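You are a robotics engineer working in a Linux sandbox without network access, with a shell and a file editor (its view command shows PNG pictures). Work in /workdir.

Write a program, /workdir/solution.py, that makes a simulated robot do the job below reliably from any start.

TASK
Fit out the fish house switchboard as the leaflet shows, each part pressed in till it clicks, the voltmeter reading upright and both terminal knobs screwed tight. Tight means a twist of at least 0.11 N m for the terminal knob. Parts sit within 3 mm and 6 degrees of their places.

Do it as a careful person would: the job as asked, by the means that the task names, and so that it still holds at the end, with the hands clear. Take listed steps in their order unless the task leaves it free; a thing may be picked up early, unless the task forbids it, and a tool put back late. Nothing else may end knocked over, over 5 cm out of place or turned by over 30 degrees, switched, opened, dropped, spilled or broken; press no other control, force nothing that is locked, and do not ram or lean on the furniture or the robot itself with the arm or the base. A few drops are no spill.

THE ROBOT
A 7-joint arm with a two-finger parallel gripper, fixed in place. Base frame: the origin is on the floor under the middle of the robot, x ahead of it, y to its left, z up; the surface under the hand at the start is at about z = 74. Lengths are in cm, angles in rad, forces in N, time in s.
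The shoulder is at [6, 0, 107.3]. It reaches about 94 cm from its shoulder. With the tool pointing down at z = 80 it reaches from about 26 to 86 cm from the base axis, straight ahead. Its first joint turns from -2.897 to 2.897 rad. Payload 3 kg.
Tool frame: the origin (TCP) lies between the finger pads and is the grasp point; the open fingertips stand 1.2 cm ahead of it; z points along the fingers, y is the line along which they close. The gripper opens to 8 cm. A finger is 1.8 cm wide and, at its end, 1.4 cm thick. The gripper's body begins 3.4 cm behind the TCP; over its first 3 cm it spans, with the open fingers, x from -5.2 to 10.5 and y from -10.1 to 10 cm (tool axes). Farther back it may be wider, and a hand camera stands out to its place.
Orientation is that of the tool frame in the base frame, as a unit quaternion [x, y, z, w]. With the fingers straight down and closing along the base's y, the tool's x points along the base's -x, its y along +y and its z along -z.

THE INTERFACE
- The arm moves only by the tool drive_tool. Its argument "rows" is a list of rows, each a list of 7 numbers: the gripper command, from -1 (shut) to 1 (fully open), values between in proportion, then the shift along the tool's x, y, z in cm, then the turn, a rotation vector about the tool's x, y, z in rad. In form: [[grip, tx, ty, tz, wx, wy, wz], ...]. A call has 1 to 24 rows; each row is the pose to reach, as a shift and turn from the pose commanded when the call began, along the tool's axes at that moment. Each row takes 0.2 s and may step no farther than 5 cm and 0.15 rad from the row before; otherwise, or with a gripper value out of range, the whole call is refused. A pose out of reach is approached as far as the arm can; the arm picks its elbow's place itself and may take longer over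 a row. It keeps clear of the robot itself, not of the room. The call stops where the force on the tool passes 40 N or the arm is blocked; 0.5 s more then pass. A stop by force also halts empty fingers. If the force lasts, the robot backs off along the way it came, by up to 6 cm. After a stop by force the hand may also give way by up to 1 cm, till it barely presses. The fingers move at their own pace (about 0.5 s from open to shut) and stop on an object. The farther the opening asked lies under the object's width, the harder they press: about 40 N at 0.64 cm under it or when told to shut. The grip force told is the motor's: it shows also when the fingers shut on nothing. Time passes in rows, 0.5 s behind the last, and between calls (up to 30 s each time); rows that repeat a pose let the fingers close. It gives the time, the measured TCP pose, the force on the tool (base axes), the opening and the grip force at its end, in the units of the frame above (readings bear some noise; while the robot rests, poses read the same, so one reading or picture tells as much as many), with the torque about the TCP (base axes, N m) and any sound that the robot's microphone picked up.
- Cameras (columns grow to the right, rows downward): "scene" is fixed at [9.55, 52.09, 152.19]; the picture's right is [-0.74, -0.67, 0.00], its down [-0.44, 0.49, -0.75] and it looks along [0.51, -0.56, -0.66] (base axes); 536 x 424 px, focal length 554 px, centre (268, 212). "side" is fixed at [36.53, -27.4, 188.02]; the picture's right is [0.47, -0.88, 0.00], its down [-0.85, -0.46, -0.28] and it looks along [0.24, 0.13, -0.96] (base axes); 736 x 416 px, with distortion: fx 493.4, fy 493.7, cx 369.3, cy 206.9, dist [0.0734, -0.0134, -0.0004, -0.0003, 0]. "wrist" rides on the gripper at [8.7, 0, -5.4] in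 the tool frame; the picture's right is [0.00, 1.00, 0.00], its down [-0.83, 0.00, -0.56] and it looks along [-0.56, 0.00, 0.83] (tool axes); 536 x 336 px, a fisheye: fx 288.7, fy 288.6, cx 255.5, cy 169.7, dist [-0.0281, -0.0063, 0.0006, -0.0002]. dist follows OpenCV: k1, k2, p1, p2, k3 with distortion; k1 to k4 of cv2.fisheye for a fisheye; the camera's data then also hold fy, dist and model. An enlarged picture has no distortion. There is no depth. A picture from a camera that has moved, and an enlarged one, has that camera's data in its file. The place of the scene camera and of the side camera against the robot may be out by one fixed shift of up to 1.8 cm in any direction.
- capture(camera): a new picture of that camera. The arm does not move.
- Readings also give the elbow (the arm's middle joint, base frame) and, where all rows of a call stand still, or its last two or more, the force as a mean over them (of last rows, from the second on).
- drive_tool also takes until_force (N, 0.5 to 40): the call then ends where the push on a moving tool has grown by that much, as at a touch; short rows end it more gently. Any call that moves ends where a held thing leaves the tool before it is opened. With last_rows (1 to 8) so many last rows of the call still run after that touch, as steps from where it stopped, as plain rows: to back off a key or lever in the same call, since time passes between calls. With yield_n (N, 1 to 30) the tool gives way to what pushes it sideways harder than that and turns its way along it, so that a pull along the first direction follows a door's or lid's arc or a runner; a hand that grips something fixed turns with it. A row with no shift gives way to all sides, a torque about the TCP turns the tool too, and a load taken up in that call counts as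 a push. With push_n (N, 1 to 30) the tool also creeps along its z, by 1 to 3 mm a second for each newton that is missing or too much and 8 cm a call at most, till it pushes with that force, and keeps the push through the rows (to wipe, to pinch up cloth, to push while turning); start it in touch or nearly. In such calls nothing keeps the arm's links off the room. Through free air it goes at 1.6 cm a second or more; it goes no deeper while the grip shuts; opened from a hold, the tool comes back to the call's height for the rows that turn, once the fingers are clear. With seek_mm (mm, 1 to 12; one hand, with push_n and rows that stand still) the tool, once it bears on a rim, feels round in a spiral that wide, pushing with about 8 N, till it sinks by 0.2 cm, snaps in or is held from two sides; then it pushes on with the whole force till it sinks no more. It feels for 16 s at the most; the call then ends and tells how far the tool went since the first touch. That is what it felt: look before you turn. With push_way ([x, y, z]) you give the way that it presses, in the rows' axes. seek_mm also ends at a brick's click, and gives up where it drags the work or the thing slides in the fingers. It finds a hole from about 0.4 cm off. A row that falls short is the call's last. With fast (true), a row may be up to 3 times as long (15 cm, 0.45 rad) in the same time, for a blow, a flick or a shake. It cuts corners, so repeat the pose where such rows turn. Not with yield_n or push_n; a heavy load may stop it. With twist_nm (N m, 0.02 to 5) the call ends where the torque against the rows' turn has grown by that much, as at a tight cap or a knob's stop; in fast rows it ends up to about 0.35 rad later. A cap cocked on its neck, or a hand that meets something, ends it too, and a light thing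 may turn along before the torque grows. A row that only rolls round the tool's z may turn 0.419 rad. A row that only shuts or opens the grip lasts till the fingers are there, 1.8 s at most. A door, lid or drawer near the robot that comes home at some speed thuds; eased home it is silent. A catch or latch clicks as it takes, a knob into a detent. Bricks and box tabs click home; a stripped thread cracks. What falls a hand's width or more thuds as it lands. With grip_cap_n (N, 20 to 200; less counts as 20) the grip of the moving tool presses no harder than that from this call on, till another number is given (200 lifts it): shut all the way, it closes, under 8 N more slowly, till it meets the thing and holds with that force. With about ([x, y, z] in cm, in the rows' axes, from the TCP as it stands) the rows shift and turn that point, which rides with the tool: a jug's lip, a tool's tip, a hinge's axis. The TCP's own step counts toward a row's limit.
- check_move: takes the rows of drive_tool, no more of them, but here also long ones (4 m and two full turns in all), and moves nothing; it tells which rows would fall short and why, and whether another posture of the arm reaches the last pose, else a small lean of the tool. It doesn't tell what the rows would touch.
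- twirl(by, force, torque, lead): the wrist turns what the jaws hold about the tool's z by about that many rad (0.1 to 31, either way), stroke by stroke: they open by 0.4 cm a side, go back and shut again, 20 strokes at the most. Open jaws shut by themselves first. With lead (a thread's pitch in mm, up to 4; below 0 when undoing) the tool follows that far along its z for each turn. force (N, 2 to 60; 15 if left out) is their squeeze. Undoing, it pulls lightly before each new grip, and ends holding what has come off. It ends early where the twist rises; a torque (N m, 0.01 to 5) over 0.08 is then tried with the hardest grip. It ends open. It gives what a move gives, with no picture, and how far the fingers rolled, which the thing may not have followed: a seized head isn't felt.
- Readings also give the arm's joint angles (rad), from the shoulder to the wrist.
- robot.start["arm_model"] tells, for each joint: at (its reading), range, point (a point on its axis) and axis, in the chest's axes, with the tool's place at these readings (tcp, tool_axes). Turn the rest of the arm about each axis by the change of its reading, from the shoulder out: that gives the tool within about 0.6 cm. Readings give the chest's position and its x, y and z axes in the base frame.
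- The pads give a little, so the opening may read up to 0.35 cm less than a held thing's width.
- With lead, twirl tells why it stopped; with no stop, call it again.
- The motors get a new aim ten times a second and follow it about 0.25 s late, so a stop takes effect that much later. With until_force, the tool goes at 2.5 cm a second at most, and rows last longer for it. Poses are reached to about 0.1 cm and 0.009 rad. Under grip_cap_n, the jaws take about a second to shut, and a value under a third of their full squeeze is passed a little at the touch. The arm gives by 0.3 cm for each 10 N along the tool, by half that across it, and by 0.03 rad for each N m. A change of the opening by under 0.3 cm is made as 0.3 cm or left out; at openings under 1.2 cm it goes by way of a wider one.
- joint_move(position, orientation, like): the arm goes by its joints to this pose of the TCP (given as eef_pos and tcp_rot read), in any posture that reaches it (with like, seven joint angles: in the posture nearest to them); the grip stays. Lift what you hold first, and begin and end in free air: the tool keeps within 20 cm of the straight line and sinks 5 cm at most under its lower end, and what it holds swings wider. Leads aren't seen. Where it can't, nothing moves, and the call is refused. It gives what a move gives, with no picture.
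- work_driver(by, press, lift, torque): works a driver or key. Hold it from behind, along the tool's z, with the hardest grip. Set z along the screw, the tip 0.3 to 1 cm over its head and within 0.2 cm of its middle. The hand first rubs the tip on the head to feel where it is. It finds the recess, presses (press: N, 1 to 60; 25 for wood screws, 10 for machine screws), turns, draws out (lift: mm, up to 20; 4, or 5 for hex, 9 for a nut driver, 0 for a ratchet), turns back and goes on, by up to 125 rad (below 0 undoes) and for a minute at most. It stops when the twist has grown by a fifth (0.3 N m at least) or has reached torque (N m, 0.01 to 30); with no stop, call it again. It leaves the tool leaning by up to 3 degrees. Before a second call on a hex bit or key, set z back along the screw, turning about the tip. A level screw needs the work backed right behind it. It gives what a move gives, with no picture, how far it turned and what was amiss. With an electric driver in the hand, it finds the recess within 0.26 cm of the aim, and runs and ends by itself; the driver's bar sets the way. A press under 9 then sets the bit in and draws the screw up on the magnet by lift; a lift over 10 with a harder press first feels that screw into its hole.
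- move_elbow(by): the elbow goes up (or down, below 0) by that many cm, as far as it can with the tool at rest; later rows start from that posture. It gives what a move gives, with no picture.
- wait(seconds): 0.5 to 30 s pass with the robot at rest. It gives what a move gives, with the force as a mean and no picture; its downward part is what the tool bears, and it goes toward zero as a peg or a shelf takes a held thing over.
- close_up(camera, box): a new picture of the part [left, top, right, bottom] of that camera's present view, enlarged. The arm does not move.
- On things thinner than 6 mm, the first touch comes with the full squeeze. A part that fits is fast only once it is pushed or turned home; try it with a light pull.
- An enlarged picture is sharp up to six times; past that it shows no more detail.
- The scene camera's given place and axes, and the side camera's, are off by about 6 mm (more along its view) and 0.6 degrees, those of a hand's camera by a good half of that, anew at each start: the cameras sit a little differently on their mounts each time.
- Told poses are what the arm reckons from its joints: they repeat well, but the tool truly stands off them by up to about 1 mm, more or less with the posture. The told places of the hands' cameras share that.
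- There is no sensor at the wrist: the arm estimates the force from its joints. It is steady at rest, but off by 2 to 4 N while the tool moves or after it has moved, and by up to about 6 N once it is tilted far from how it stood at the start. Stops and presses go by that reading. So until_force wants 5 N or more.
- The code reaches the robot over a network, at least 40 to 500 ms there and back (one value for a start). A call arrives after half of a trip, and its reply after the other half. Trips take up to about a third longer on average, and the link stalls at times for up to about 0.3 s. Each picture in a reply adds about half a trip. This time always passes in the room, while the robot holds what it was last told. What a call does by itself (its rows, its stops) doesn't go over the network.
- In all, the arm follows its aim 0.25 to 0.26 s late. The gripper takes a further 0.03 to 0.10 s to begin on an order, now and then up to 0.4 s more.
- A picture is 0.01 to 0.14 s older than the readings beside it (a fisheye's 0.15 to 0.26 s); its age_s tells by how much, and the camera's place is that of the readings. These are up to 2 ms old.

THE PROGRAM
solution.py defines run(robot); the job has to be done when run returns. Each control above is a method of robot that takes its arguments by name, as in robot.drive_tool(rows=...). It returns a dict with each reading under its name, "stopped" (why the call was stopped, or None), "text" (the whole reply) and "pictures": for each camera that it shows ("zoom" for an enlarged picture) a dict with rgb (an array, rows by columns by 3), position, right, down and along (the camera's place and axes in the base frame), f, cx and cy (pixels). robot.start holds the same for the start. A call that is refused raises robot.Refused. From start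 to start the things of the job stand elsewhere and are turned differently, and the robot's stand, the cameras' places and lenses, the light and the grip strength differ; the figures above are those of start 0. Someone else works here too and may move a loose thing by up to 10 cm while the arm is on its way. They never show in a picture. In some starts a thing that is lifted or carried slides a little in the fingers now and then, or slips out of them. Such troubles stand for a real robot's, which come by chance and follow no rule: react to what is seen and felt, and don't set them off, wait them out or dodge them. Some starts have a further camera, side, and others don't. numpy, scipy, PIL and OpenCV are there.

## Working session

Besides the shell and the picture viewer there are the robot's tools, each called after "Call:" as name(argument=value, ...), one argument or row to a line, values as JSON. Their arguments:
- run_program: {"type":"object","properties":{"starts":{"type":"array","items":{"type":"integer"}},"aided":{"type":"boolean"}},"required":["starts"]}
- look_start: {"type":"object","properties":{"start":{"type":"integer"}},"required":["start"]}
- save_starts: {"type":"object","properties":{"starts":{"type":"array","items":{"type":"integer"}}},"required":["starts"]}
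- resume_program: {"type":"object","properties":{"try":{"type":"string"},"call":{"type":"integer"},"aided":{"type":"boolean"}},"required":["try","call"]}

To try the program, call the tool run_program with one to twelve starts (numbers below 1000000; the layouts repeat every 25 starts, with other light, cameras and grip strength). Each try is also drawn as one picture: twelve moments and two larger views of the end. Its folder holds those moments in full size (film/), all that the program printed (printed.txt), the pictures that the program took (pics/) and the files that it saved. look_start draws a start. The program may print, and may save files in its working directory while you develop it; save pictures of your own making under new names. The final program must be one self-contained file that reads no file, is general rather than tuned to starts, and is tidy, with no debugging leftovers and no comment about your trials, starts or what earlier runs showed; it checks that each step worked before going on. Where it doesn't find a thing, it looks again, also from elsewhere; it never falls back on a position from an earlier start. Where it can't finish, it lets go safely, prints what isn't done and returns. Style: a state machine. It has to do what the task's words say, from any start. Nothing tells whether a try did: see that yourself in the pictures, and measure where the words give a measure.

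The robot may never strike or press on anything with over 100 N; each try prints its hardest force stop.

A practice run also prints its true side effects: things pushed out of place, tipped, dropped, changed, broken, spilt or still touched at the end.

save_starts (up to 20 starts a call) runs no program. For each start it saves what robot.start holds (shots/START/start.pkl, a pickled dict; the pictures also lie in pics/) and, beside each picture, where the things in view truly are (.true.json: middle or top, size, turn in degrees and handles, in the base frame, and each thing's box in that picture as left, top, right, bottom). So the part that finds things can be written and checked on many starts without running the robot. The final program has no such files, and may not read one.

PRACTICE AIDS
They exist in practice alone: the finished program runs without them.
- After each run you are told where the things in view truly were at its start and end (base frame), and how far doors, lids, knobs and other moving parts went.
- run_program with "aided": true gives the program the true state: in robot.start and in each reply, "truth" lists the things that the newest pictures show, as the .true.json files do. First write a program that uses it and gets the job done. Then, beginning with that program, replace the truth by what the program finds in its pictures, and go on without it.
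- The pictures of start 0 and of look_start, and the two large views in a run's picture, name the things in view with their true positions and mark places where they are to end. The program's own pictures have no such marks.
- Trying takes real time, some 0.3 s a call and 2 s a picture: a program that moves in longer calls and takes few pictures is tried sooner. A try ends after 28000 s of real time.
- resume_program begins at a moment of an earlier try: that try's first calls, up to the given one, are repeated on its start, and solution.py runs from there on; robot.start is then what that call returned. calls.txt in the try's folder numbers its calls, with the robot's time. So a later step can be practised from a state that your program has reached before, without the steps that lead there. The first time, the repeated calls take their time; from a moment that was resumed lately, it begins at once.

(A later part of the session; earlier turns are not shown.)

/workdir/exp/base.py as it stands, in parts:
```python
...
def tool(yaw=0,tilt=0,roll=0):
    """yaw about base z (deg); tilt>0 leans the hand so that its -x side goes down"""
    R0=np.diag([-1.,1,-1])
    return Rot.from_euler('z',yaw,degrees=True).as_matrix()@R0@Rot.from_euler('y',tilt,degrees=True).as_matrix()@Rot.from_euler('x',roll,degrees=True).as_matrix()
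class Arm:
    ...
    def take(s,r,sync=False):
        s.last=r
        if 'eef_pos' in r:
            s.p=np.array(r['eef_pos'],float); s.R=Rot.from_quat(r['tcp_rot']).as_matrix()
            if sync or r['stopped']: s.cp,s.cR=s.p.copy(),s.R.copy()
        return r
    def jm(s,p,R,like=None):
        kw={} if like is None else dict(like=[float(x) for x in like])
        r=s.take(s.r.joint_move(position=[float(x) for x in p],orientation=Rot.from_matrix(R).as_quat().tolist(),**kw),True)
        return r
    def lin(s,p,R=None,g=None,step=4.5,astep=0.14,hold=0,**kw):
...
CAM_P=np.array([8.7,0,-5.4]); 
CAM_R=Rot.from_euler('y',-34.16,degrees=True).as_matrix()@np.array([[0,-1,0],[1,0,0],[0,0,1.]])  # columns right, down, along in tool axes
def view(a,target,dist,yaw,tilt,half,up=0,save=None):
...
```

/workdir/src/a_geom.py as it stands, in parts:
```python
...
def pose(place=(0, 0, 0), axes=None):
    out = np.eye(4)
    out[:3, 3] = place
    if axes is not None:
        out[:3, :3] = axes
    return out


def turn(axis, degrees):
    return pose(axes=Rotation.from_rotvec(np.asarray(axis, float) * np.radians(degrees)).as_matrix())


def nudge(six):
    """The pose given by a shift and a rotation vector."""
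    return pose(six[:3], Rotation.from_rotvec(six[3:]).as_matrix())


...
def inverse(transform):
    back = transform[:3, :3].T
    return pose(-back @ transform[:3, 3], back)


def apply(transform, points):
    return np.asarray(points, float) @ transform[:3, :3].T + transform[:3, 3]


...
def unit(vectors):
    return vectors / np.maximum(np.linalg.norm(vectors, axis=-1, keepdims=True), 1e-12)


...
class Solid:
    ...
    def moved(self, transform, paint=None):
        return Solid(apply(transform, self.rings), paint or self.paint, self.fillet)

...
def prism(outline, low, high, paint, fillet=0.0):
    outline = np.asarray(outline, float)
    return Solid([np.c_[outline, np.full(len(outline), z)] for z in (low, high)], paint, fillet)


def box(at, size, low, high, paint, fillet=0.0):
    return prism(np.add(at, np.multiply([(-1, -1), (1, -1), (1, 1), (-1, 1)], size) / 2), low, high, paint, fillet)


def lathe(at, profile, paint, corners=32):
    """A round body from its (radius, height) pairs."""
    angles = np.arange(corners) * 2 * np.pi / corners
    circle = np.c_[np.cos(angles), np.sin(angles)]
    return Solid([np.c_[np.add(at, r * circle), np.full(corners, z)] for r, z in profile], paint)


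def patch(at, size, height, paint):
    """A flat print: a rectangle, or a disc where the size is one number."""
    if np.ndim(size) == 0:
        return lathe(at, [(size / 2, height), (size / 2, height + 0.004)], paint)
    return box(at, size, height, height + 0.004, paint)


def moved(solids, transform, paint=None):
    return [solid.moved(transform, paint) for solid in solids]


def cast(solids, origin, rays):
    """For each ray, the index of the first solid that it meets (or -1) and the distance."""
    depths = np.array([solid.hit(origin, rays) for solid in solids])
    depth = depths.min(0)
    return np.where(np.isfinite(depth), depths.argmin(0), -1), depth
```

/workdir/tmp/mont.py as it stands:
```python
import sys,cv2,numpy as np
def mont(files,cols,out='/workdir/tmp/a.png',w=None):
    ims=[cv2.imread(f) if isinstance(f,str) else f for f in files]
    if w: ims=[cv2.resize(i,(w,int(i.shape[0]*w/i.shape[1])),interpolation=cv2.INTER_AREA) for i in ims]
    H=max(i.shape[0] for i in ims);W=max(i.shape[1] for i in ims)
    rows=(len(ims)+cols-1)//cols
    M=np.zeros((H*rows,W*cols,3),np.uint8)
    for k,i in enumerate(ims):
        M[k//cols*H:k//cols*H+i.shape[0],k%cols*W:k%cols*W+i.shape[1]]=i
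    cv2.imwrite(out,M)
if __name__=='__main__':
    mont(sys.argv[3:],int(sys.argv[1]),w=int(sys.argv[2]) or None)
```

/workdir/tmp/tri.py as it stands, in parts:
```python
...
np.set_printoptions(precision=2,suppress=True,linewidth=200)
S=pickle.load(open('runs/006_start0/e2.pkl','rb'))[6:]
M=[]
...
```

```bash
cd /workdir; cat > tmp/meas.py <<'E'
"""offline dimension fitting"""
import pickle,sys
exec(open('/workdir/src/a_geom.py').read())
sys.path.insert(0,'/workdir/tmp')
from mont import mont
np.set_printoptions(precision=3,suppress=True,linewidth=200)
class V:
    def __init__(s,p):
        s.p=p; s.rgb=cv2.GaussianBlur(p['rgb'].astype(np.float32),(0,0),0.7); s.f=p['f']; s.c=np.array([p['cx'],p['cy']])-0.5
        s.told=pose(p['position'],Rotation.from_matrix(np.c_[p['right'],p['down'],p['along']]).as_matrix())
    def px(s,Pc): return Pc[:,:2]/Pc[:,2:]*s.f+s.c
def samples(solids,eye,spacing,blockers=(),creases=False):
    out=[]
    for k,s in enumerate(solids):
        fac=s.normals@eye>s.offsets
        e=s.edges
        if s.is_print: sel=np.ones(len(e),bool)&fac[-1]
        else:
            sel=fac[e[:,2]]!=fac[e[:,3]]
            if creases: sel|=fac[e[:,2]]&fac[e[:,3]]&((s.normals[e[:,2]]*s.normals[e[:,3]]).sum(1)<0.3)
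        for a,b,f0,f1 in e[sel]:
            A,B=s.points[a],s.points[b]; L=np.linalg.norm(B-A); n=max(1,int(L/spacing))
            if L<0.03: continue
            N=unit(np.cross(B-A,A-eye)); N*=np.sign(N@(A-s.middle))
            cr=fac[f0] and fac[f1] and not s.is_print
            off=-N*s.fillet*(abs(N@s.normals[f0])+abs(N@s.normals[f1])-1) if not cr else -(s.normals[f0]+s.normals[f1])*s.fillet*0.29
            for t in (np.arange(n)+.5)/n:
                if min(t,1-t)*L<s.fillet: continue
                out.append((k,a,b,t,*off,*N,cr))
    o=np.array(out); P=pts(solids,o); N=o[:,7:10]
    al=list(solids)+list(blockers)
    i,_=cast(al,eye,unit(P-o[:,4:7]-0.02*N-eye)); j,_=cast(al,eye,unit(P-o[:,4:7]+0.04*N-eye))
    paints=np.array([s.paint for s in al]+['bg'])
    ok=(i==o[:,0])&((paints[j]!=paints[i])|(o[:,10]>0))&(paints[j]!='x')&(paints[i]!='x')
    return o[ok]
def pts(solids,o):
    base=np.cumsum([0]+[len(s.points) for s in solids])[o[:,0].astype(int)]; A=np.vstack([s.points for s in solids])
    return A[base+o[:,1].astype(int)]*(1-o[:,3:4])+A[base+o[:,2].astype(int)]*o[:,3:4]+o[:,4:7]
def search(v,uv,n,R):
    t=np.arange(-R-1,R+1.01,0.5); tang=np.c_[-n[:,1],n[:,0]]
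    prof=0
    for a in (-1.5,0,1.5):
        q=(uv[:,None]+t[None,:,None]*n[:,None]+a*tang[:,None]).astype(np.float32)
        prof=prof+cv2.remap(v.rgb,q[...,0],q[...,1],cv2.INTER_LINEAR,borderMode=cv2.BORDER_REPLICATE)/3
    g=np.linalg.norm(prof[:,2:]-prof[:,:-2],axis=2); t=t[1:-1]
    sc=g*np.exp(-0.5*(t/(R*0.8))**2); sc[:,1:-1]*=(g[:,1:-1]>=g[:,:-2])&(g[:,1:-1]>=g[:,2:])
    k=sc[:,1:-1].argmax(1)+1; r=np.arange(len(k)); a,b,c=g[r,k-1],g[r,k],g[r,k+1]
    d=t[k]+0.5*np.clip(0.5*(a-c)/np.minimum(a-2*b+c,-1e-6),-1,1)
    return d,b*(sc[r,k]>0)
def fit(build,D,free,views,place,x0,sig,reaches,spacing=0.25,blockers=lambda v,T:(),creases=False,show=None,w=None,cols=3):
    """place(x,i)-> model pose in camera i"""
    D=dict(D); x=np.array(x0,float); sig=np.array(sig,float); x0=x.copy(); D0=np.array([D[k] for k in free])
    for reach in reaches:
        solids=build(D); alt=[build({**D,k:D[k]+1e-4}) for k in free]
        J=[];r=[];W=[];ims=[];SC=[]
        for i,v in enumerate(views):
            T=place(x,i); eye=inverse(T)[:3,3]
            o=samples(solids,eye,spacing,blockers(v,T),creases); P=pts(solids,o); Pc=apply(T,P); uv=v.px(Pc)
            h,wd=v.rgb.shape[:2]; ok=(uv[:,0]>4)&(uv[:,0]<wd-5)&(uv[:,1]>4)&(uv[:,1]<h-5)&(Pc[:,2]>1)
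            o,P,Pc,uv=o[ok],P[ok],Pc[ok],uv[ok]
            if len(o)==0: continue
            n=unit(v.px(apply(T,P+0.01*o[:,7:10]))-uv); sc=np.median(Pc[:,2])/v.f
            R=max(2,np.ceil(reach/sc)); d,g=search(v,uv,n,R)
            cols_=[]
            for k in range(len(x)):
                y=x.copy();y[k]+=1e-5; cols_.append(((v.px(apply(place(y,i),P))-uv)*n).sum(1)/1e-5)
            for s2 in alt: cols_.append(((v.px(apply(T,pts(s2,o)))-uv)*n).sum(1)/1e-4)
            J.append(np.array(cols_).T*sc); r.append(d*sc); W.append(np.clip((g-2)/6,0,1)); SC.append(np.full(len(d),max(0.5*sc,reach/4)))
            if show and reach==reaches[-1]:
                im=v.p['rgb'][:,:,::-1].copy()
                for q,dd,gg in zip(uv,d,g): cv2.circle(im,tuple((q*16).astype(int)),12,(0,255,0) if abs(dd)<1 and gg>3 else (255,0,255),-1,cv2.LINE_AA,4)
                ims.append(im)
        J=np.vstack(J);r=np.concatenate(r);W=np.concatenate(W);SC=np.concatenate(SC)
        S=np.r_[sig,np.full(len(free),0.15)]; cur=np.r_[x-x0,np.array([D[k] for k in free])-D0]
        step=np.zeros(len(S))
        for _ in range(6):
            ww=W/(1+((r-J@step)/SC)**2)/0.05**2
            H=J.T@(J*ww[:,None])+np.diag(1/S**2); step=np.linalg.solve(H,J.T@(ww*r)-cur/S**2)
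        x+=step[:len(x)]
        for k,s_ in zip(free,step[len(x):]): D[k]+=s_
    print('n',len(r),'median |r| cm',np.median(np.abs(r-J@step)).round(4))
    sd=np.sqrt(np.diag(np.linalg.inv(H)))[len(x):]
    print(' '.join(f'{k}={D[k]:.3f}({s_*1000:.0f})' for k,s_ in zip(free,sd)))
    if show: mont([ims[k] for k in show],cols,w=w)
    return D,x
CAM=pose([8.7,0,-5.35],Rotation.from_euler('y',-34.16,degrees=True).as_matrix()@np.array([[0,-1,0],[1,0,0],[0,0,1.]]))
def fingers(v,T):
    M=inverse(T)@inverse(CAM)
    return moved([box((0,s*5.2),(2.4,2.9),-4,1.5,'x') for s in(-1,1)],M)
E
cat > exp/e4.py <<'E'
def run(robot):
    a=Arm(robot); S=[]
    a.jm([50,-12,100],tool(0,0))
    def B(x,y,z): return np.array([64+y,-11.9-x,74+z])
    def shots(name,c,dist,half,views):
        for yaw,tilt in views:
            R=tool(yaw,tilt); Rc=R@CAM_R
            p=np.array(c)-dist*Rc@np.array([0,-np.sin(.05),np.cos(.05)])-R@CAM_P
            try:
                a.lin(a.p+[0,0,max(0,95-a.p[2])])
                a.jm([p[0],p[1],max(95,p[2])],R); a.lin(p,R); p0=a.p.copy(); a.take(robot.wait(seconds=0.5)); p1=a.p.copy()
                pic=view(a,c,dist,yaw,tilt,half,up=0.05,save=S); pic['name']=name
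                print(len(S),name,yaw,tilt,p0-p,p1-p,pic['position']-a.R@CAM_P-p)
            except robot.Refused as e: print(name,yaw,e)
    V4=((180,34),(0,-15),(90,-15),(-90,-15))
    shots('board',B(9.3,-3,5),24,5.5,V4)
    shots('board',B(9.3,6,4.5),24,4.5,V4)
    shots('board',B(-8.6,0,5),24,6,V4)
    shots('board',B(-3,-3,4),24,6,V4)
    shots('rack',[54.5,-38.5,75],24,7,V4)
    shots('relay',[46.9,8.7,75.4],22,3.2,((-59,34),(-59,-22),(-149,-22),(31,-22),(121,-22),(-14,-10)))
    shots('knob',[61.5,-34.5,74.7],20,2,((0,34),(0,-22),(90,-22)))
    pickle.dump(S,open('e4.pkl','wb'))
E
cat exp/base.py exp/e4.py > solution.py; python3 - <<'E'
import json,numpy as np
p=json.load(open('/workdir/runs/003_start0/pics/008_zoom.json'))
for (u,v,z) in ((254,683-416,75.3),(234,541-416,75.2),(540,600-416,75.2)):
    d=np.array(p['along'])+np.array(p['right'])*(u-p['cx'])/p['f']+np.array(p['down'])*(v-p['cy'])/p['f']; c=np.array(p['position']); print(c+d*(z-c[2])/d[2])
E
```

```text
[ 54.38868416 -38.19368535  75.3       ]
[ 61.49271269 -33.44379114  75.2       ]
[ 66.99049754 -51.20103378  75.2       ]
```

```bash
cd /workdir; sed -i 's/\[61.5,-34.5,74.7\]/[61.5,-33.4,74.7]/' exp/e4.py; cat exp/base.py exp/e4.py > solution.py
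```

```text
(no output)
```

Call:
run_program(
  starts=[0],
)

```text
start 0: the program ran to its end; ended at 202 s after 143 calls; force stops 0; side effects: none; picture: runs/008_start0/film.png
truly, at the start (base frame, cm): flat fuse middle [78.1, -4.2, 74.2], turned -166.0 degrees; flat fuse middle [48.3, -33.3, 74.2], turned 114.0 degrees; flat fuse middle [45.8, -25.9, 74.2], turned 135.0 degrees; flat fuse middle [60.9, -29.1, 74.2], turned -113.0 degrees; flat fuse middle [36.9, -34.1, 74.2], turned 130.0 degrees; flat fuse middle [43.3, -31.7, 74.2], turned 55.0 degrees; fuse cover middle [75.9, -32.7, 75.2], turned -67.0 degrees; cube relay middle [46.9, 8.7, 75.4], turned -149.0 degrees; cube relay middle [78.0, 18.3, 75.4], turned 0.0 degrees; rocker switch middle [46.2, -0.1, 75.2], turned -107.0 degrees; rocker switch middle [68.6, 14.0, 75.2], turned 137.0 degrees; rocker switch middle [51.8, -26.7, 75.2], turned 37.0 degrees; voltmeter middle [79.3, 3.4, 75.8], turned 41.0 degrees; usb charger middle [59.8, 25.5, 75.8], turned -153.0 degrees; power outlet middle [59.8, 5.4, 75.8], turned -8.0 degrees; dome lamp middle [87.9, 25.1, 75.7], turned -157.0 degrees
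truly, at the end (base frame, cm): flat fuse middle [78.1, -4.2, 74.2], turned -166.0 degrees; flat fuse middle [48.3, -33.3, 74.2], turned 114.0 degrees; flat fuse middle [45.8, -25.9, 74.2], turned 135.0 degrees; flat fuse middle [60.9, -29.1, 74.2], turned -113.0 degrees; flat fuse middle [36.9, -34.1, 74.2], turned 130.0 degrees; flat fuse middle [43.3, -31.7, 74.2], turned 55.0 degrees; fuse cover middle [75.9, -32.7, 75.2], turned -67.0 degrees; cube relay middle [46.9, 8.7, 75.4], turned -149.0 degrees; cube relay middle [78.0, 18.3, 75.4], turned 0.0 degrees; rocker switch middle [46.2, -0.1, 75.2], turned -107.0 degrees; rocker switch middle [68.6, 14.0, 75.2], turned 137.0 degrees; rocker switch middle [51.8, -26.7, 75.2], turned 37.0 degrees; voltmeter middle [79.3, 3.4, 75.8], turned 41.0 degrees; usb charger middle [59.8, 25.5, 75.8], turned -153.0 degrees; power outlet middle [59.8, 5.4, 75.8], turned -8.0 degrees; dome lamp middle [87.9, 25.1, 75.7], turned -157.0 degrees
1 board 180 34 [-0.034  0.    -0.071] [-0.034  0.03  -0.071] [-0.035  0.021 -0.169]
2 board 0 -15 [-0.011  0.     0.062] [-0.021  0.02   0.062] [0.026 0.018 0.026]
3 board 90 -15 [ 0.08   0.069 -0.008] [0.07  0.049 0.032] [ 0.052  0.107 -0.001]
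4 board -90 -15 [0.01  0.021 0.012] [0.    0.021 0.042] [-0.024 -0.033 -0.014]
5 board 180 34 [ 0.006 -0.02   0.039] [-0.004 -0.02   0.059] [-0.038 -0.03  -0.019]
6 board 0 -15 [-0.031 -0.07   0.052] [-0.041 -0.04   0.062] [-0.007 -0.047  0.038]
7 board 90 -15 [0.01  0.069 0.082] [0.01  0.019 0.032] [0.003 0.079 0.   ]
8 board -90 -15 [-0.01   0.031  0.062] [-0.04   0.021 -0.008] [-0.073  0.001 -0.048]
9 board 180 34 [-0.064  0.04  -0.041] [-0.044  0.02   0.029] [-0.076  0.023 -0.05 ]
10 board 0 -15 [ 0.059 -0.05   0.102] [ 0.049 -0.05   0.092] [ 0.066 -0.051  0.026]
11 board 90 -15 [0.03  0.049 0.012] [0.    0.019 0.002] [-0.037  0.087 -0.012]
12 board -90 -15 [ 0.03   0.011 -0.018] [0.03  0.021 0.012] [-0.021 -0.023 -0.024]
13 board 180 34 [ 0.046 -0.04   0.039] [ 0.056 -0.03   0.049] [ 0.007 -0.033 -0.022]
14 board 0 -15 [ 0.029 -0.05   0.022] [ 0.009 -0.06   0.032] [ 0.016 -0.045 -0.024]
15 board 90 -15 [ 0.08   0.059 -0.048] [ 0.01   0.099 -0.088] [ 0.002  0.133 -0.114]
16 board -90 -15 [0.    0.001 0.032] [0.    0.011 0.032] [-0.032 -0.03   0.011]
17 rack 180 34 [-0.004 -0.03  -0.021] [ 0.026  0.01  -0.001] [-0.015  0.01  -0.059]
18 rack 0 -15 [-0.081 -0.04  -0.018] [-0.081 -0.03  -0.008] [-0.087 -0.022 -0.052]
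19 rack 90 -15 [ 0.    -0.011  0.092] [-0.02  -0.001  0.092] [-0.018  0.042  0.043]
20 rack -90 -15 [ 0.     0.031 -0.098] [-0.02   0.041 -0.048] [-0.057  0.006 -0.104]
21 relay -59 34 [-0.044 -0.046  0.046] [-0.064 -0.036  0.056] [-0.102 -0.057 -0.038]
22 relay -59 -22 [0.008 0.08  0.068] [-0.002  0.1   -0.002] [-0.018  0.044 -0.06 ]
23 relay -149 -22 [-0.05  -0.008  0.058] [-0.05  -0.018  0.058] [-0.109 -0.039 -0.006]
24 relay 31 -22 [-0.06   0.098 -0.012] [-0.05   0.078  0.018] [-0.019  0.112 -0.027]
25 relay 121 -22 [-0.048  0.04  -0.002] [-0.048  0.04  -0.002] [-0.122  0.101 -0.063]
26 relay -14 -10 [-0.116 -0.023 -0.012] [-0.106 -0.023  0.018] [-0.095 -0.038 -0.051]
knob 0 it found no way there; nothing moved
27 knob 0 -22 [0.045 0.09  0.034] [0.055 0.1   0.064] [0.069 0.103 0.002]
28 knob 90 -22 [0.12  0.005 0.044] [ 0.08  -0.015  0.044] [ 0.062  0.027 -0.006]
```

```bash
cd /workdir; d=$(ls -d runs/* | tail -1); echo $d; python3 tmp/mont.py 4 402 $(ls $d/pics/*zoom.png | sed -n '1,2p;5,6p;9,10p;14p;17,18p;21,23p;25p;27,29p')
```

```text
runs/008_start0
```

View /workdir/tmp/a.png

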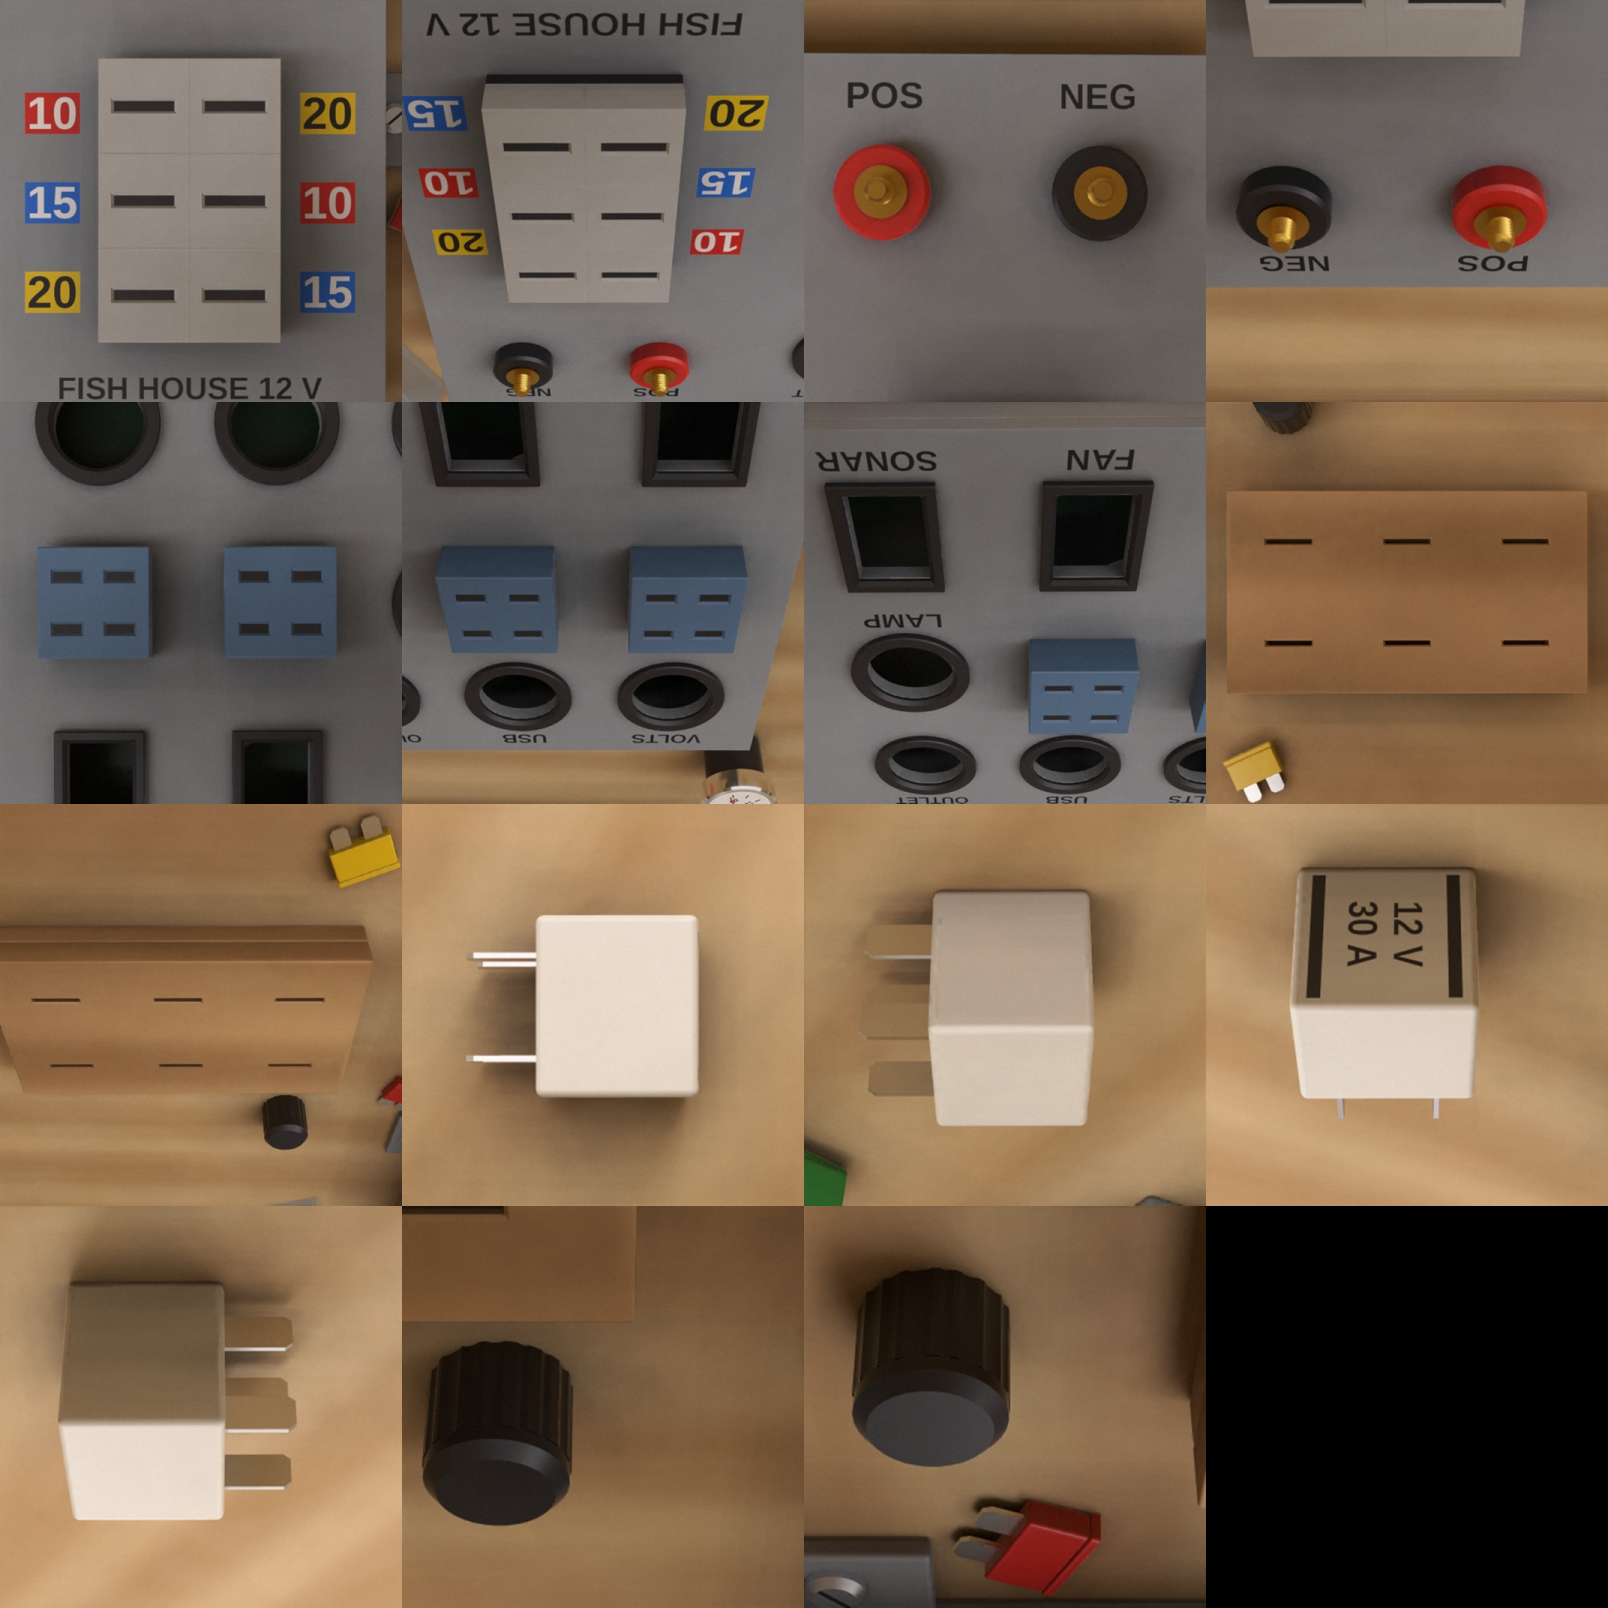

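```bash
cd /workdir
cat > tmp/mb.py <<'E'
exec(open('/workdir/tmp/meas.py').read())
from scipy.optimize import least_squares
S=pickle.load(open('runs/006_start0/e2.pkl','rb'))[6:]
views=[V(p) for p in S]
P={(-15,-9.5):[(0,510,128),(1,1015,392),(3,42,660),(4,855,1050),(5,1120,965)],
(15,-9.5):[(0,12,127),(2,1118,394),(3,209,1053),(4,1020,658),(5,1551,966)],
(-15,9.5):[(0,456,392),(1,797,500),(2,1571,151),(3,316,549),(4,616,968),(5,1120,692)],
(15,9.5):[(0,70,392),(1,563,154),(2,1340,500),(3,449,973),(4,747,549),(5,1551,692)]}
def bp(x): return pose(x[6:9])@turn(Z,np.degrees(x[9]))
def res(x):
    r=[]
    for c,o in P.items():
        for k,u,v in o: r+=list(views[k].px(apply(inverse(views[k].told@nudge(x[:6]))@bp(x),[[*c,0]]))[0]-[u-536*(k%3),v-536*(k//3)])
    return r
x=least_squares(res,[0]*6+[64,-12,77.8,-np.pi/2]).x; print(x,np.std(res(x)))
views+=[V(p) for p in pickle.load(open('runs/008_start0/e4.pkl','rb')) if p['name']=='board']
D=dict(W=30,L=19,x1=-11.5,x2=-5.8,x3=-0.1,ry=5.8,my=0,fy=-5.9,rr=2.0,rh=0.2,fw=2.9,fl=3.9,fh=0.2,sw=3.3,sl=3.3,sh=1.25,sx=0.8,sy=0.8,slw=0.9,sll=0.36,
 bx=9.3,by=-3.0,bw=5.0,bl=7.8,bh=1.0,kh=0.25,px=1.25,py=2.6,plw=1.7,pll=0.33,lx=4.05,lw=1.55,ll=1.2,t1=6.8,t2=11.8,ty=6.3,tr=1.1,th=0.8,wr=0.62,sr=0.28,sth=1.6)
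def build(d):
    o=[box((0,0),(d['W'],d['L']),-3.8,0,'grey')]
    for c in [(d['x1'],d['ry']),(d['x2'],d['ry']),(d['x3'],d['ry']),(d['x3'],d['my'])]: o.append(lathe(c,[(d['rr'],0),(d['rr'],d['rh'])],'dark'))
    for k in('x1','x2','x3'): o.append(box((d[k],d['fy']),(d['fw'],d['fl']),0,d['fh'],'dark'))
    for k in('x1','x2'):
        o.append(box((d[k],d['my']),(d['sw'],d['sl']),0,d['sh'],'steel'))
        o+=[patch((d[k]+a*d['sx'],d['my']+b*d['sy']),(d['slw'],d['sll']),d['sh'],'dark') for a in(-1,1) for b in(-1,1)]
    o.append(box((d['bx'],d['by']),(d['bw'],d['bl']),d['kh'],d['bh'],'white'))
    o.append(box((d['bx'],d['by']),(d['bw'],d['bl']),0,d['kh'],'dark'))
    for a in(-1,1):
        for b in(-1,0,1):
            o.append(patch((d['bx']+a*d['px'],d['by']+b*d['py']),(d['plw'],d['pll']),d['bh'],'dark'))
            o.append(patch((d['bx']+a*d['lx'],d['by']+b*d['py']),(d['lw'],d['ll']),0,'red'))
    for k in('t1','t2'):
        c=(d[k],d['ty']); o.append(lathe(c,[(d['tr'],0),(d['tr'],d['th']-0.1),(d['tr']-0.1,d['th'])],'red'))
        o.append(patch(c,2*d['wr'],d['th'],'brass')); o.append(lathe(c,[(d['sr'],d['th']),(d['sr'],d['sth']-0.08),(d['sr']-0.08,d['sth'])],'brass'))
    return o
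n=len(views)
x0=np.r_[x,np.zeros(6*n)]; sig=[1]*3+[.02]*3+[1,1,1,.1]+([.04]*3+[.0008]*3)*n
pl=lambda x,i: inverse(views[i].told@nudge(x[:6])@nudge(x[10+6*i:16+6*i]))@bp(x)
D,x=fit(build,D,list(D),views,pl,x0,sig,[.3,.2,.15,.1,.08,.06,.05,.04],0.2,fingers,show=[8,12,16,9,20,0],w=536)
print(x[:10]); print(x[10:].reshape(-1,6)[:,:3].std(0),x[10:].reshape(-1,6)[:,3:].std(0)*1000)
pickle.dump((D,x[:10]),open('tmp/board0.pkl','wb'))
E
time python3 tmp/mb.py
```

```text
[  0.369  -0.011  -0.101  -0.001   0.     -0.014  63.945 -12.01   78.064  -1.554] 1.1325906533369339
n 17663 median |r| cm 0.0077
W=30.000(35) L=19.001(22) x1=-11.499(14) x2=-5.795(7) x3=-0.091(3) ry=5.810(8) my=-0.010(2) fy=-5.991(7) rr=2.009(3) rh=0.204(8) fw=2.910(5) fl=3.917(6) fh=0.213(6) sw=3.387(6) sl=3.368(6) sh=1.393(6) sx=0.801(5) sy=0.801(2) slw=0.973(9) sll=0.378(4) bx=9.321(11) by=-3.004(4) bw=4.967(8) bl=7.795(10) bh=1.408(7) kh=0.375(7) px=1.246(7) py=2.598(4) plw=1.627(14) pll=0.320(4) lx=4.002(6) lw=1.302(7) ll=0.894(5) t1=6.799(9) t2=11.802(14) ty=6.202(8) tr=1.079(3) th=0.788(8) wr=0.605(2) sr=0.295(9) sth=1.480(15)
[  0.424   0.016  -0.164  -0.001  -0.001   0.001  63.959 -11.956  78.196  -1.57 ]
[0.01  0.012 0.019] [0.324 0.159 0.979]
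real	0m12.616s
user	0m14.137s
sys	0m0.464s
```

View /workdir/tmp/a.png

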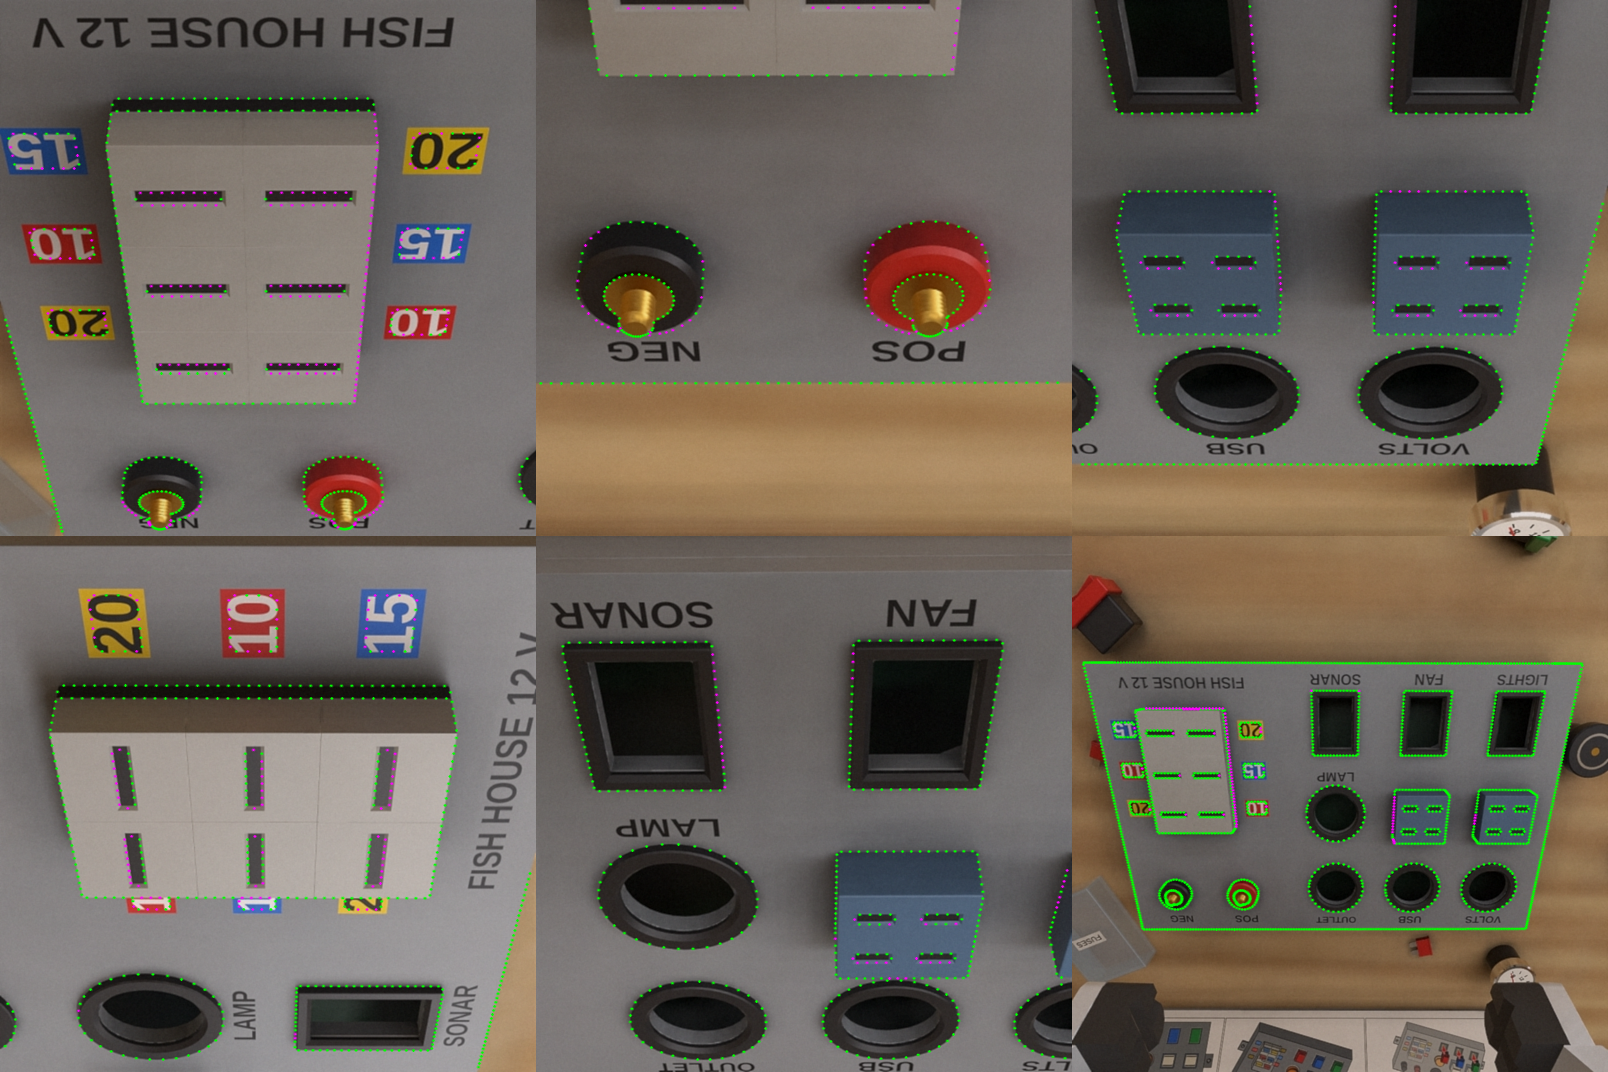

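```bash
cd /workdir; cat > tmp/mp.py <<'E'
exec(open('/workdir/tmp/meas.py').read())
_,xb=pickle.load(open('tmp/board0.pkl','rb'))
S4=pickle.load(open('runs/008_start0/e4.pkl','rb')); S3=pickle.load(open('runs/007_start6/e3.pkl','rb'))
def blade(x,y,w,l,t=0.08,c=0.12):
    o=[(-w/2,0),(-w/2,-l+c),(-w/2+c,-l),(w/2-c,-l),(w/2,-l+c),(w/2,0)]
    return prism(o,-t/2,t/2,'metal').moved(pose((x,y,0))@turn(X,90))
def go(name,S,build,D,T0,he,hs,reaches,sp,show,creases=False,free=None):
    views=[V(p) for p in S if p['name']==name]; n=len(views)
    x0=np.r_[he,np.zeros(6),np.zeros(6*n)]; sig=[hs]*3+[max(1e-4,hs/60)]*3+[.5]*3+[.05]*3+([.02]*3+[.0005]*3)*n
    T=lambda x: pose(T0[:3,3]+x[6:9],Rotation.from_rotvec(x[9:12]).as_matrix()@T0[:3,:3])
    pl=lambda x,i: inverse(views[i].told@nudge(x[:6])@nudge(x[12+6*i:18+6*i]))@T(x)
    print(name); D,x=fit(build,D,free or list(D),views,pl,x0,sig,reaches,sp,fingers,creases=creases,show=show,w=400,cols=len(show))
    print('he',x[:6],'pos',T(x)[:3,3],'zaxis',T(x)[:3,2],'xaxis',T(x)[:3,0]); IM.append(cv2.imread('tmp/a.png')); return x
IM=[]
RE=[.4,.3,.2,.15,.1,.08,.06,.05,.04]
go('rack',S4,lambda d:[box((0,0),(d['w'],d['l']),-d['h'],0,'wood')]+[patch((a*d['px'],b*d['py']),(d['sw'],d['sl']),0,'dark') for a in(-1,0,1) for b in(-1,1)],
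 dict(w=12,l=6.8,h=1.4,px=4,py=1.7,sw=1.6,sl=.18),pose((54.45,-38.55,75.4))@turn(Z,-90),xb[:6],.003,[.5]+RE,.15,[0,1],True)
go('relay',S4,lambda d:[box((0,0),(d['w'],d['l']),0,d['h'],'white',.12)]+[blade(a*d['px'],b*d['py'],d['bw'],d['bl']) for a in(-1,1) for b in(-1,1)]+[patch((0,b*d['by']),(d['bx'],d['bt']),d['h'],'dark') for b in(-1,1)],
 dict(w=2.8,l=2.8,h=2.5,px=.8,py=.8,bw=.63,bl=1.1,by=1.1,bx=2.5,bt=.22),pose((46.9,8.7,75.4))@turn(Z,-149+180)@turn(Y,90)@pose((0,0,-.7)),xb[:6],.003,RE,.1,[0,2],True)
go('knob',S4,lambda d:[lathe((0,0),[(d['r'],0),(d['r'],d['h']-d['c']),(d['r']-d['c2'],d['h'])],'dark')],dict(r=.9,h=1.7,c=.2,c2=.2),pose((61.4,-33.9,74)),xb[:6],.003,[.7,.5]+RE,.1,[0,1],free=['r','h','c','c2'])
def tr(name): 
    t=[p for p in S3 if p['name']==name][0]['truth']; return pose(t['centre']),t['yaw']
C,y=tr('dome lamp')
x=go('dome lamp',S3,lambda d:[lathe((0,0),[(d['r']-d['c'],-d['l']),(d['r'],-d['l']+d['c']),(d['r'],0)],'dark'),lathe((0,0),[(d['R'],0),(d['R'],d['h']-.12),(d['R']-.12,d['h'])],'orange'),
  lathe((0,0),[(d['dr']*np.cos(a),d['h']+d['dh']*np.sin(a)) for a in np.radians([0,20,40,60,78])],'orange')],dict(r=1.4,c=.15,l=2.5,R=1.8,h=1.1,dr=1.5,dh=1.1),C@turn(Z,y+180)@turn(Y,81)@pose((0,0,.15)),np.zeros(6),.4,[.8,.6,.5]+RE,.1,[0,1])
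he=x[:6]
C,y=tr('rocker switch')
x=go('rocker switch',S3,lambda d:[box((0,0),(d['w'],d['l']),-d['d'],0,'dark',.12),box((0,0),(d['W'],d['L']),0,d['h'],'green',.1),box((0,0),(d['pw'],d['pl']),d['h'],d['ph'],'green')],dict(w=2.05,l=3.05,d=2,W=2.5,L=3.5,h=.9,pw=1.9,pl=2.8,ph=1.3),C@turn(Z,y+180)@turn(Y,83)@pose((0,0,.35)),he,.03,RE,.1,[0,1],True)
C,y=tr('flat fuse')
go('flat fuse',S3,lambda d:[box((0,0),(d['w'],d['t']),0,d['h'],'y',.04),box((0,0),(d['W'],d['T']),d['h'],d['H'],'y',.04)]+[blade(a*d['px'],0,d['bw'],d['bl'],.065) for a in(-1,1)],dict(w=1.85,t=.46,h=1.03,W=1.91,T=.51,H=1.23,px=.465,bw=.52,bl=.65),C@turn(Z,y)@turn(X,-89)@pose((0,0,-.3)),he,.03,RE[2:],.05,[0,3],True)
C,y=tr('usb charger')
go('usb charger',S3,lambda d:[lathe((0,0),[(1.25,-2.5),(1.4,-2.35),(1.4,0)],'dark'),lathe((0,0),[(d['R'],0),(d['R'],d['h']-.12),(d['R']-.12,d['h'])],'blue')]+[patch((0,b*d['y']),(d['w'],d['l']),d['h'],'dark') for b in(-1,1)],dict(R=1.8,h=1.1,y=.4,w=1.3,l=.45),C@turn(Z,y)@pose((0,0,.7)),he,.03,RE,.1,[0,1])
C,y=tr('power outlet')
go('power outlet',S3,lambda d:[lathe((0,0),[(1.25,-2.5),(1.4,-2.35),(1.4,0)],'dark'),lathe((0,0),[(d['R'],0),(d['R'],d['h']-.12),(d['R']-.12,d['h'])],'dark'),patch((0,0),d['a'],d['h'],'w'),patch((0,0),d['b'],d['h']+.004,'dark'),patch((0,0),d['c'],d['h']+.008,'y')],dict(R=1.8,h=1.1,a=2.34,b=2.06,c=.5),C@turn(Z,y)@pose((0,0,.7)),he,.03,[.1,.1,.06,.05,.04,.04],.1,[0,1])
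C,y=tr('voltmeter')
go('voltmeter',S3,lambda d:[lathe((0,0),[(1.25,-2.5),(1.4,-2.35),(1.4,0)],'dark'),lathe((0,0),[(1.8,0),(1.8,.98),(1.68,1.1)],'c'),patch((0,0),d['a'],1.1,'w')],dict(a=3.04),C@turn(Z,y)@pose((0,0,.7)),he,.03,[.1,.1,.06,.05,.04,.04],.1,[0,1])
C,y=tr('fuse cover')
go('fuse cover',S3,lambda d:[box((0,0),(d['w'],d['l']),0,d['h'],'g',.05),patch((0,0),(d['a'],d['b']),d['h'],'w')],dict(w=5.7,l=8.5,h=2.4,a=2.6,b=1.0),C@turn(Z,y)@pose((0,0,-1.2)),he,.03,RE[2:],.15,[0,1],True)
mont(IM,2)
E
time python3 tmp/mp.py
```

```text
rack
n 1769 median |r| cm 0.0087
w=11.949(23) l=7.508(10) h=0.861(10) px=4.124(34) py=1.753(7) sw=1.588(61) sl=0.078(15)
he [ 0.424  0.016 -0.164 -0.001 -0.001  0.001] pos [ 54.973 -38.314  75.046] zaxis [-0.002 -0.004  1.   ] xaxis [ 0.002 -1.    -0.004]
relay
n 1849 median |r| cm 0.0035
w=2.800(10) l=2.809(7) h=2.509(6) px=0.802(5) py=0.801(3) bw=0.644(10) bl=1.101(9) by=1.052(5) bx=2.508(54) bt=0.205(10)
he [ 0.424  0.016 -0.164 -0.001 -0.001  0.001] pos [46.218  8.305 75.367] zaxis [ 0.856  0.517 -0.001] xaxis [-0.001 -0.001 -1.   ]
knob
n 132 median |r| cm 0.005
r=0.998(7) h=1.775(58) c=0.211(58) c2=0.175(65)
he [ 0.424  0.016 -0.164 -0.001 -0.001  0.001] pos [ 62.117 -34.336  73.972] zaxis [-0.004 -0.008  1.   ] xaxis [1.    0.003 0.004]
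dome lamp
n 1159 median |r| cm 0.0062
r=1.420(22) c=0.158(23) l=2.592(41) R=1.809(27) h=1.010(18) dr=1.505(25) dh=1.122(21)
he [-0.08  -0.121  0.132  0.    -0.001  0.001] pos [54.515 31.016 75.531] zaxis [-0.092 -0.983  0.158] xaxis [-0.013 -0.158 -0.987]
rocker switch
n 1847 median |r| cm 0.0096
w=2.019(16) l=3.011(11) d=1.987(8) W=2.516(14) L=3.498(12) h=0.862(8) pw=1.886(21) pl=2.772(23) ph=1.284(7)
he [-0.086 -0.139  0.131  0.    -0.001  0.001] pos [48.763 16.852 74.952] zaxis [0.961 0.242 0.131] xaxis [ 0.126  0.034 -0.991]
flat fuse
n 1725 median |r| cm 0.0137
w=1.777(14) t=0.699(15) h=1.070(22) W=1.910(57) T=0.457(33) H=1.165(18) px=0.577(11) bw=0.676(23) bl=0.702(16)
he [-0.056 -0.083  0.134 -0.    -0.001  0.001] pos [50.276  8.471 74.273] zaxis [ 0.56  -0.828  0.041] xaxis [-0.828 -0.56  -0.002]
usb charger
n 732 median |r| cm 0.006
R=1.797(6) h=1.034(13) y=0.449(5) w=1.268(24) l=0.484(10)
he [-0.11  -0.11   0.145  0.    -0.001  0.001] pos [71.251 29.199 76.4  ] zaxis [0.001 0.001 1.   ] xaxis [ 0.127 -0.992  0.001]
power outlet
n 572 median |r| cm 0.0018
R=1.810(7) h=1.038(26) a=2.385(13) b=2.083(13) c=0.512(15)
he [-0.038 -0.111  0.136  0.    -0.001  0.001] pos [79.153 24.054 76.358] zaxis [0.004 0.002 1.   ] xaxis [-0.258  0.966 -0.   ]
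voltmeter
n 472 median |r| cm 0.0042
a=2.998(14)
he [-0.082 -0.131  0.119  0.    -0.001  0.001] pos [78.053 47.021 76.351] zaxis [-0.002 -0.002  1.   ] xaxis [0.737 0.676 0.003]
fuse cover
n 621 median |r| cm 0.0073
w=5.649(16) l=8.427(22) h=2.273(16) a=2.804(35) b=1.022(20)
he [-0.129 -0.12   0.131  0.    -0.001  0.001] pos [ 75.306 -12.215  73.89 ] zaxis [-0.005 -0.003  1.   ] xaxis [-0.79  -0.613 -0.006]
real	0m6.644s
user	0m10.893s
sys	0m0.253s
```

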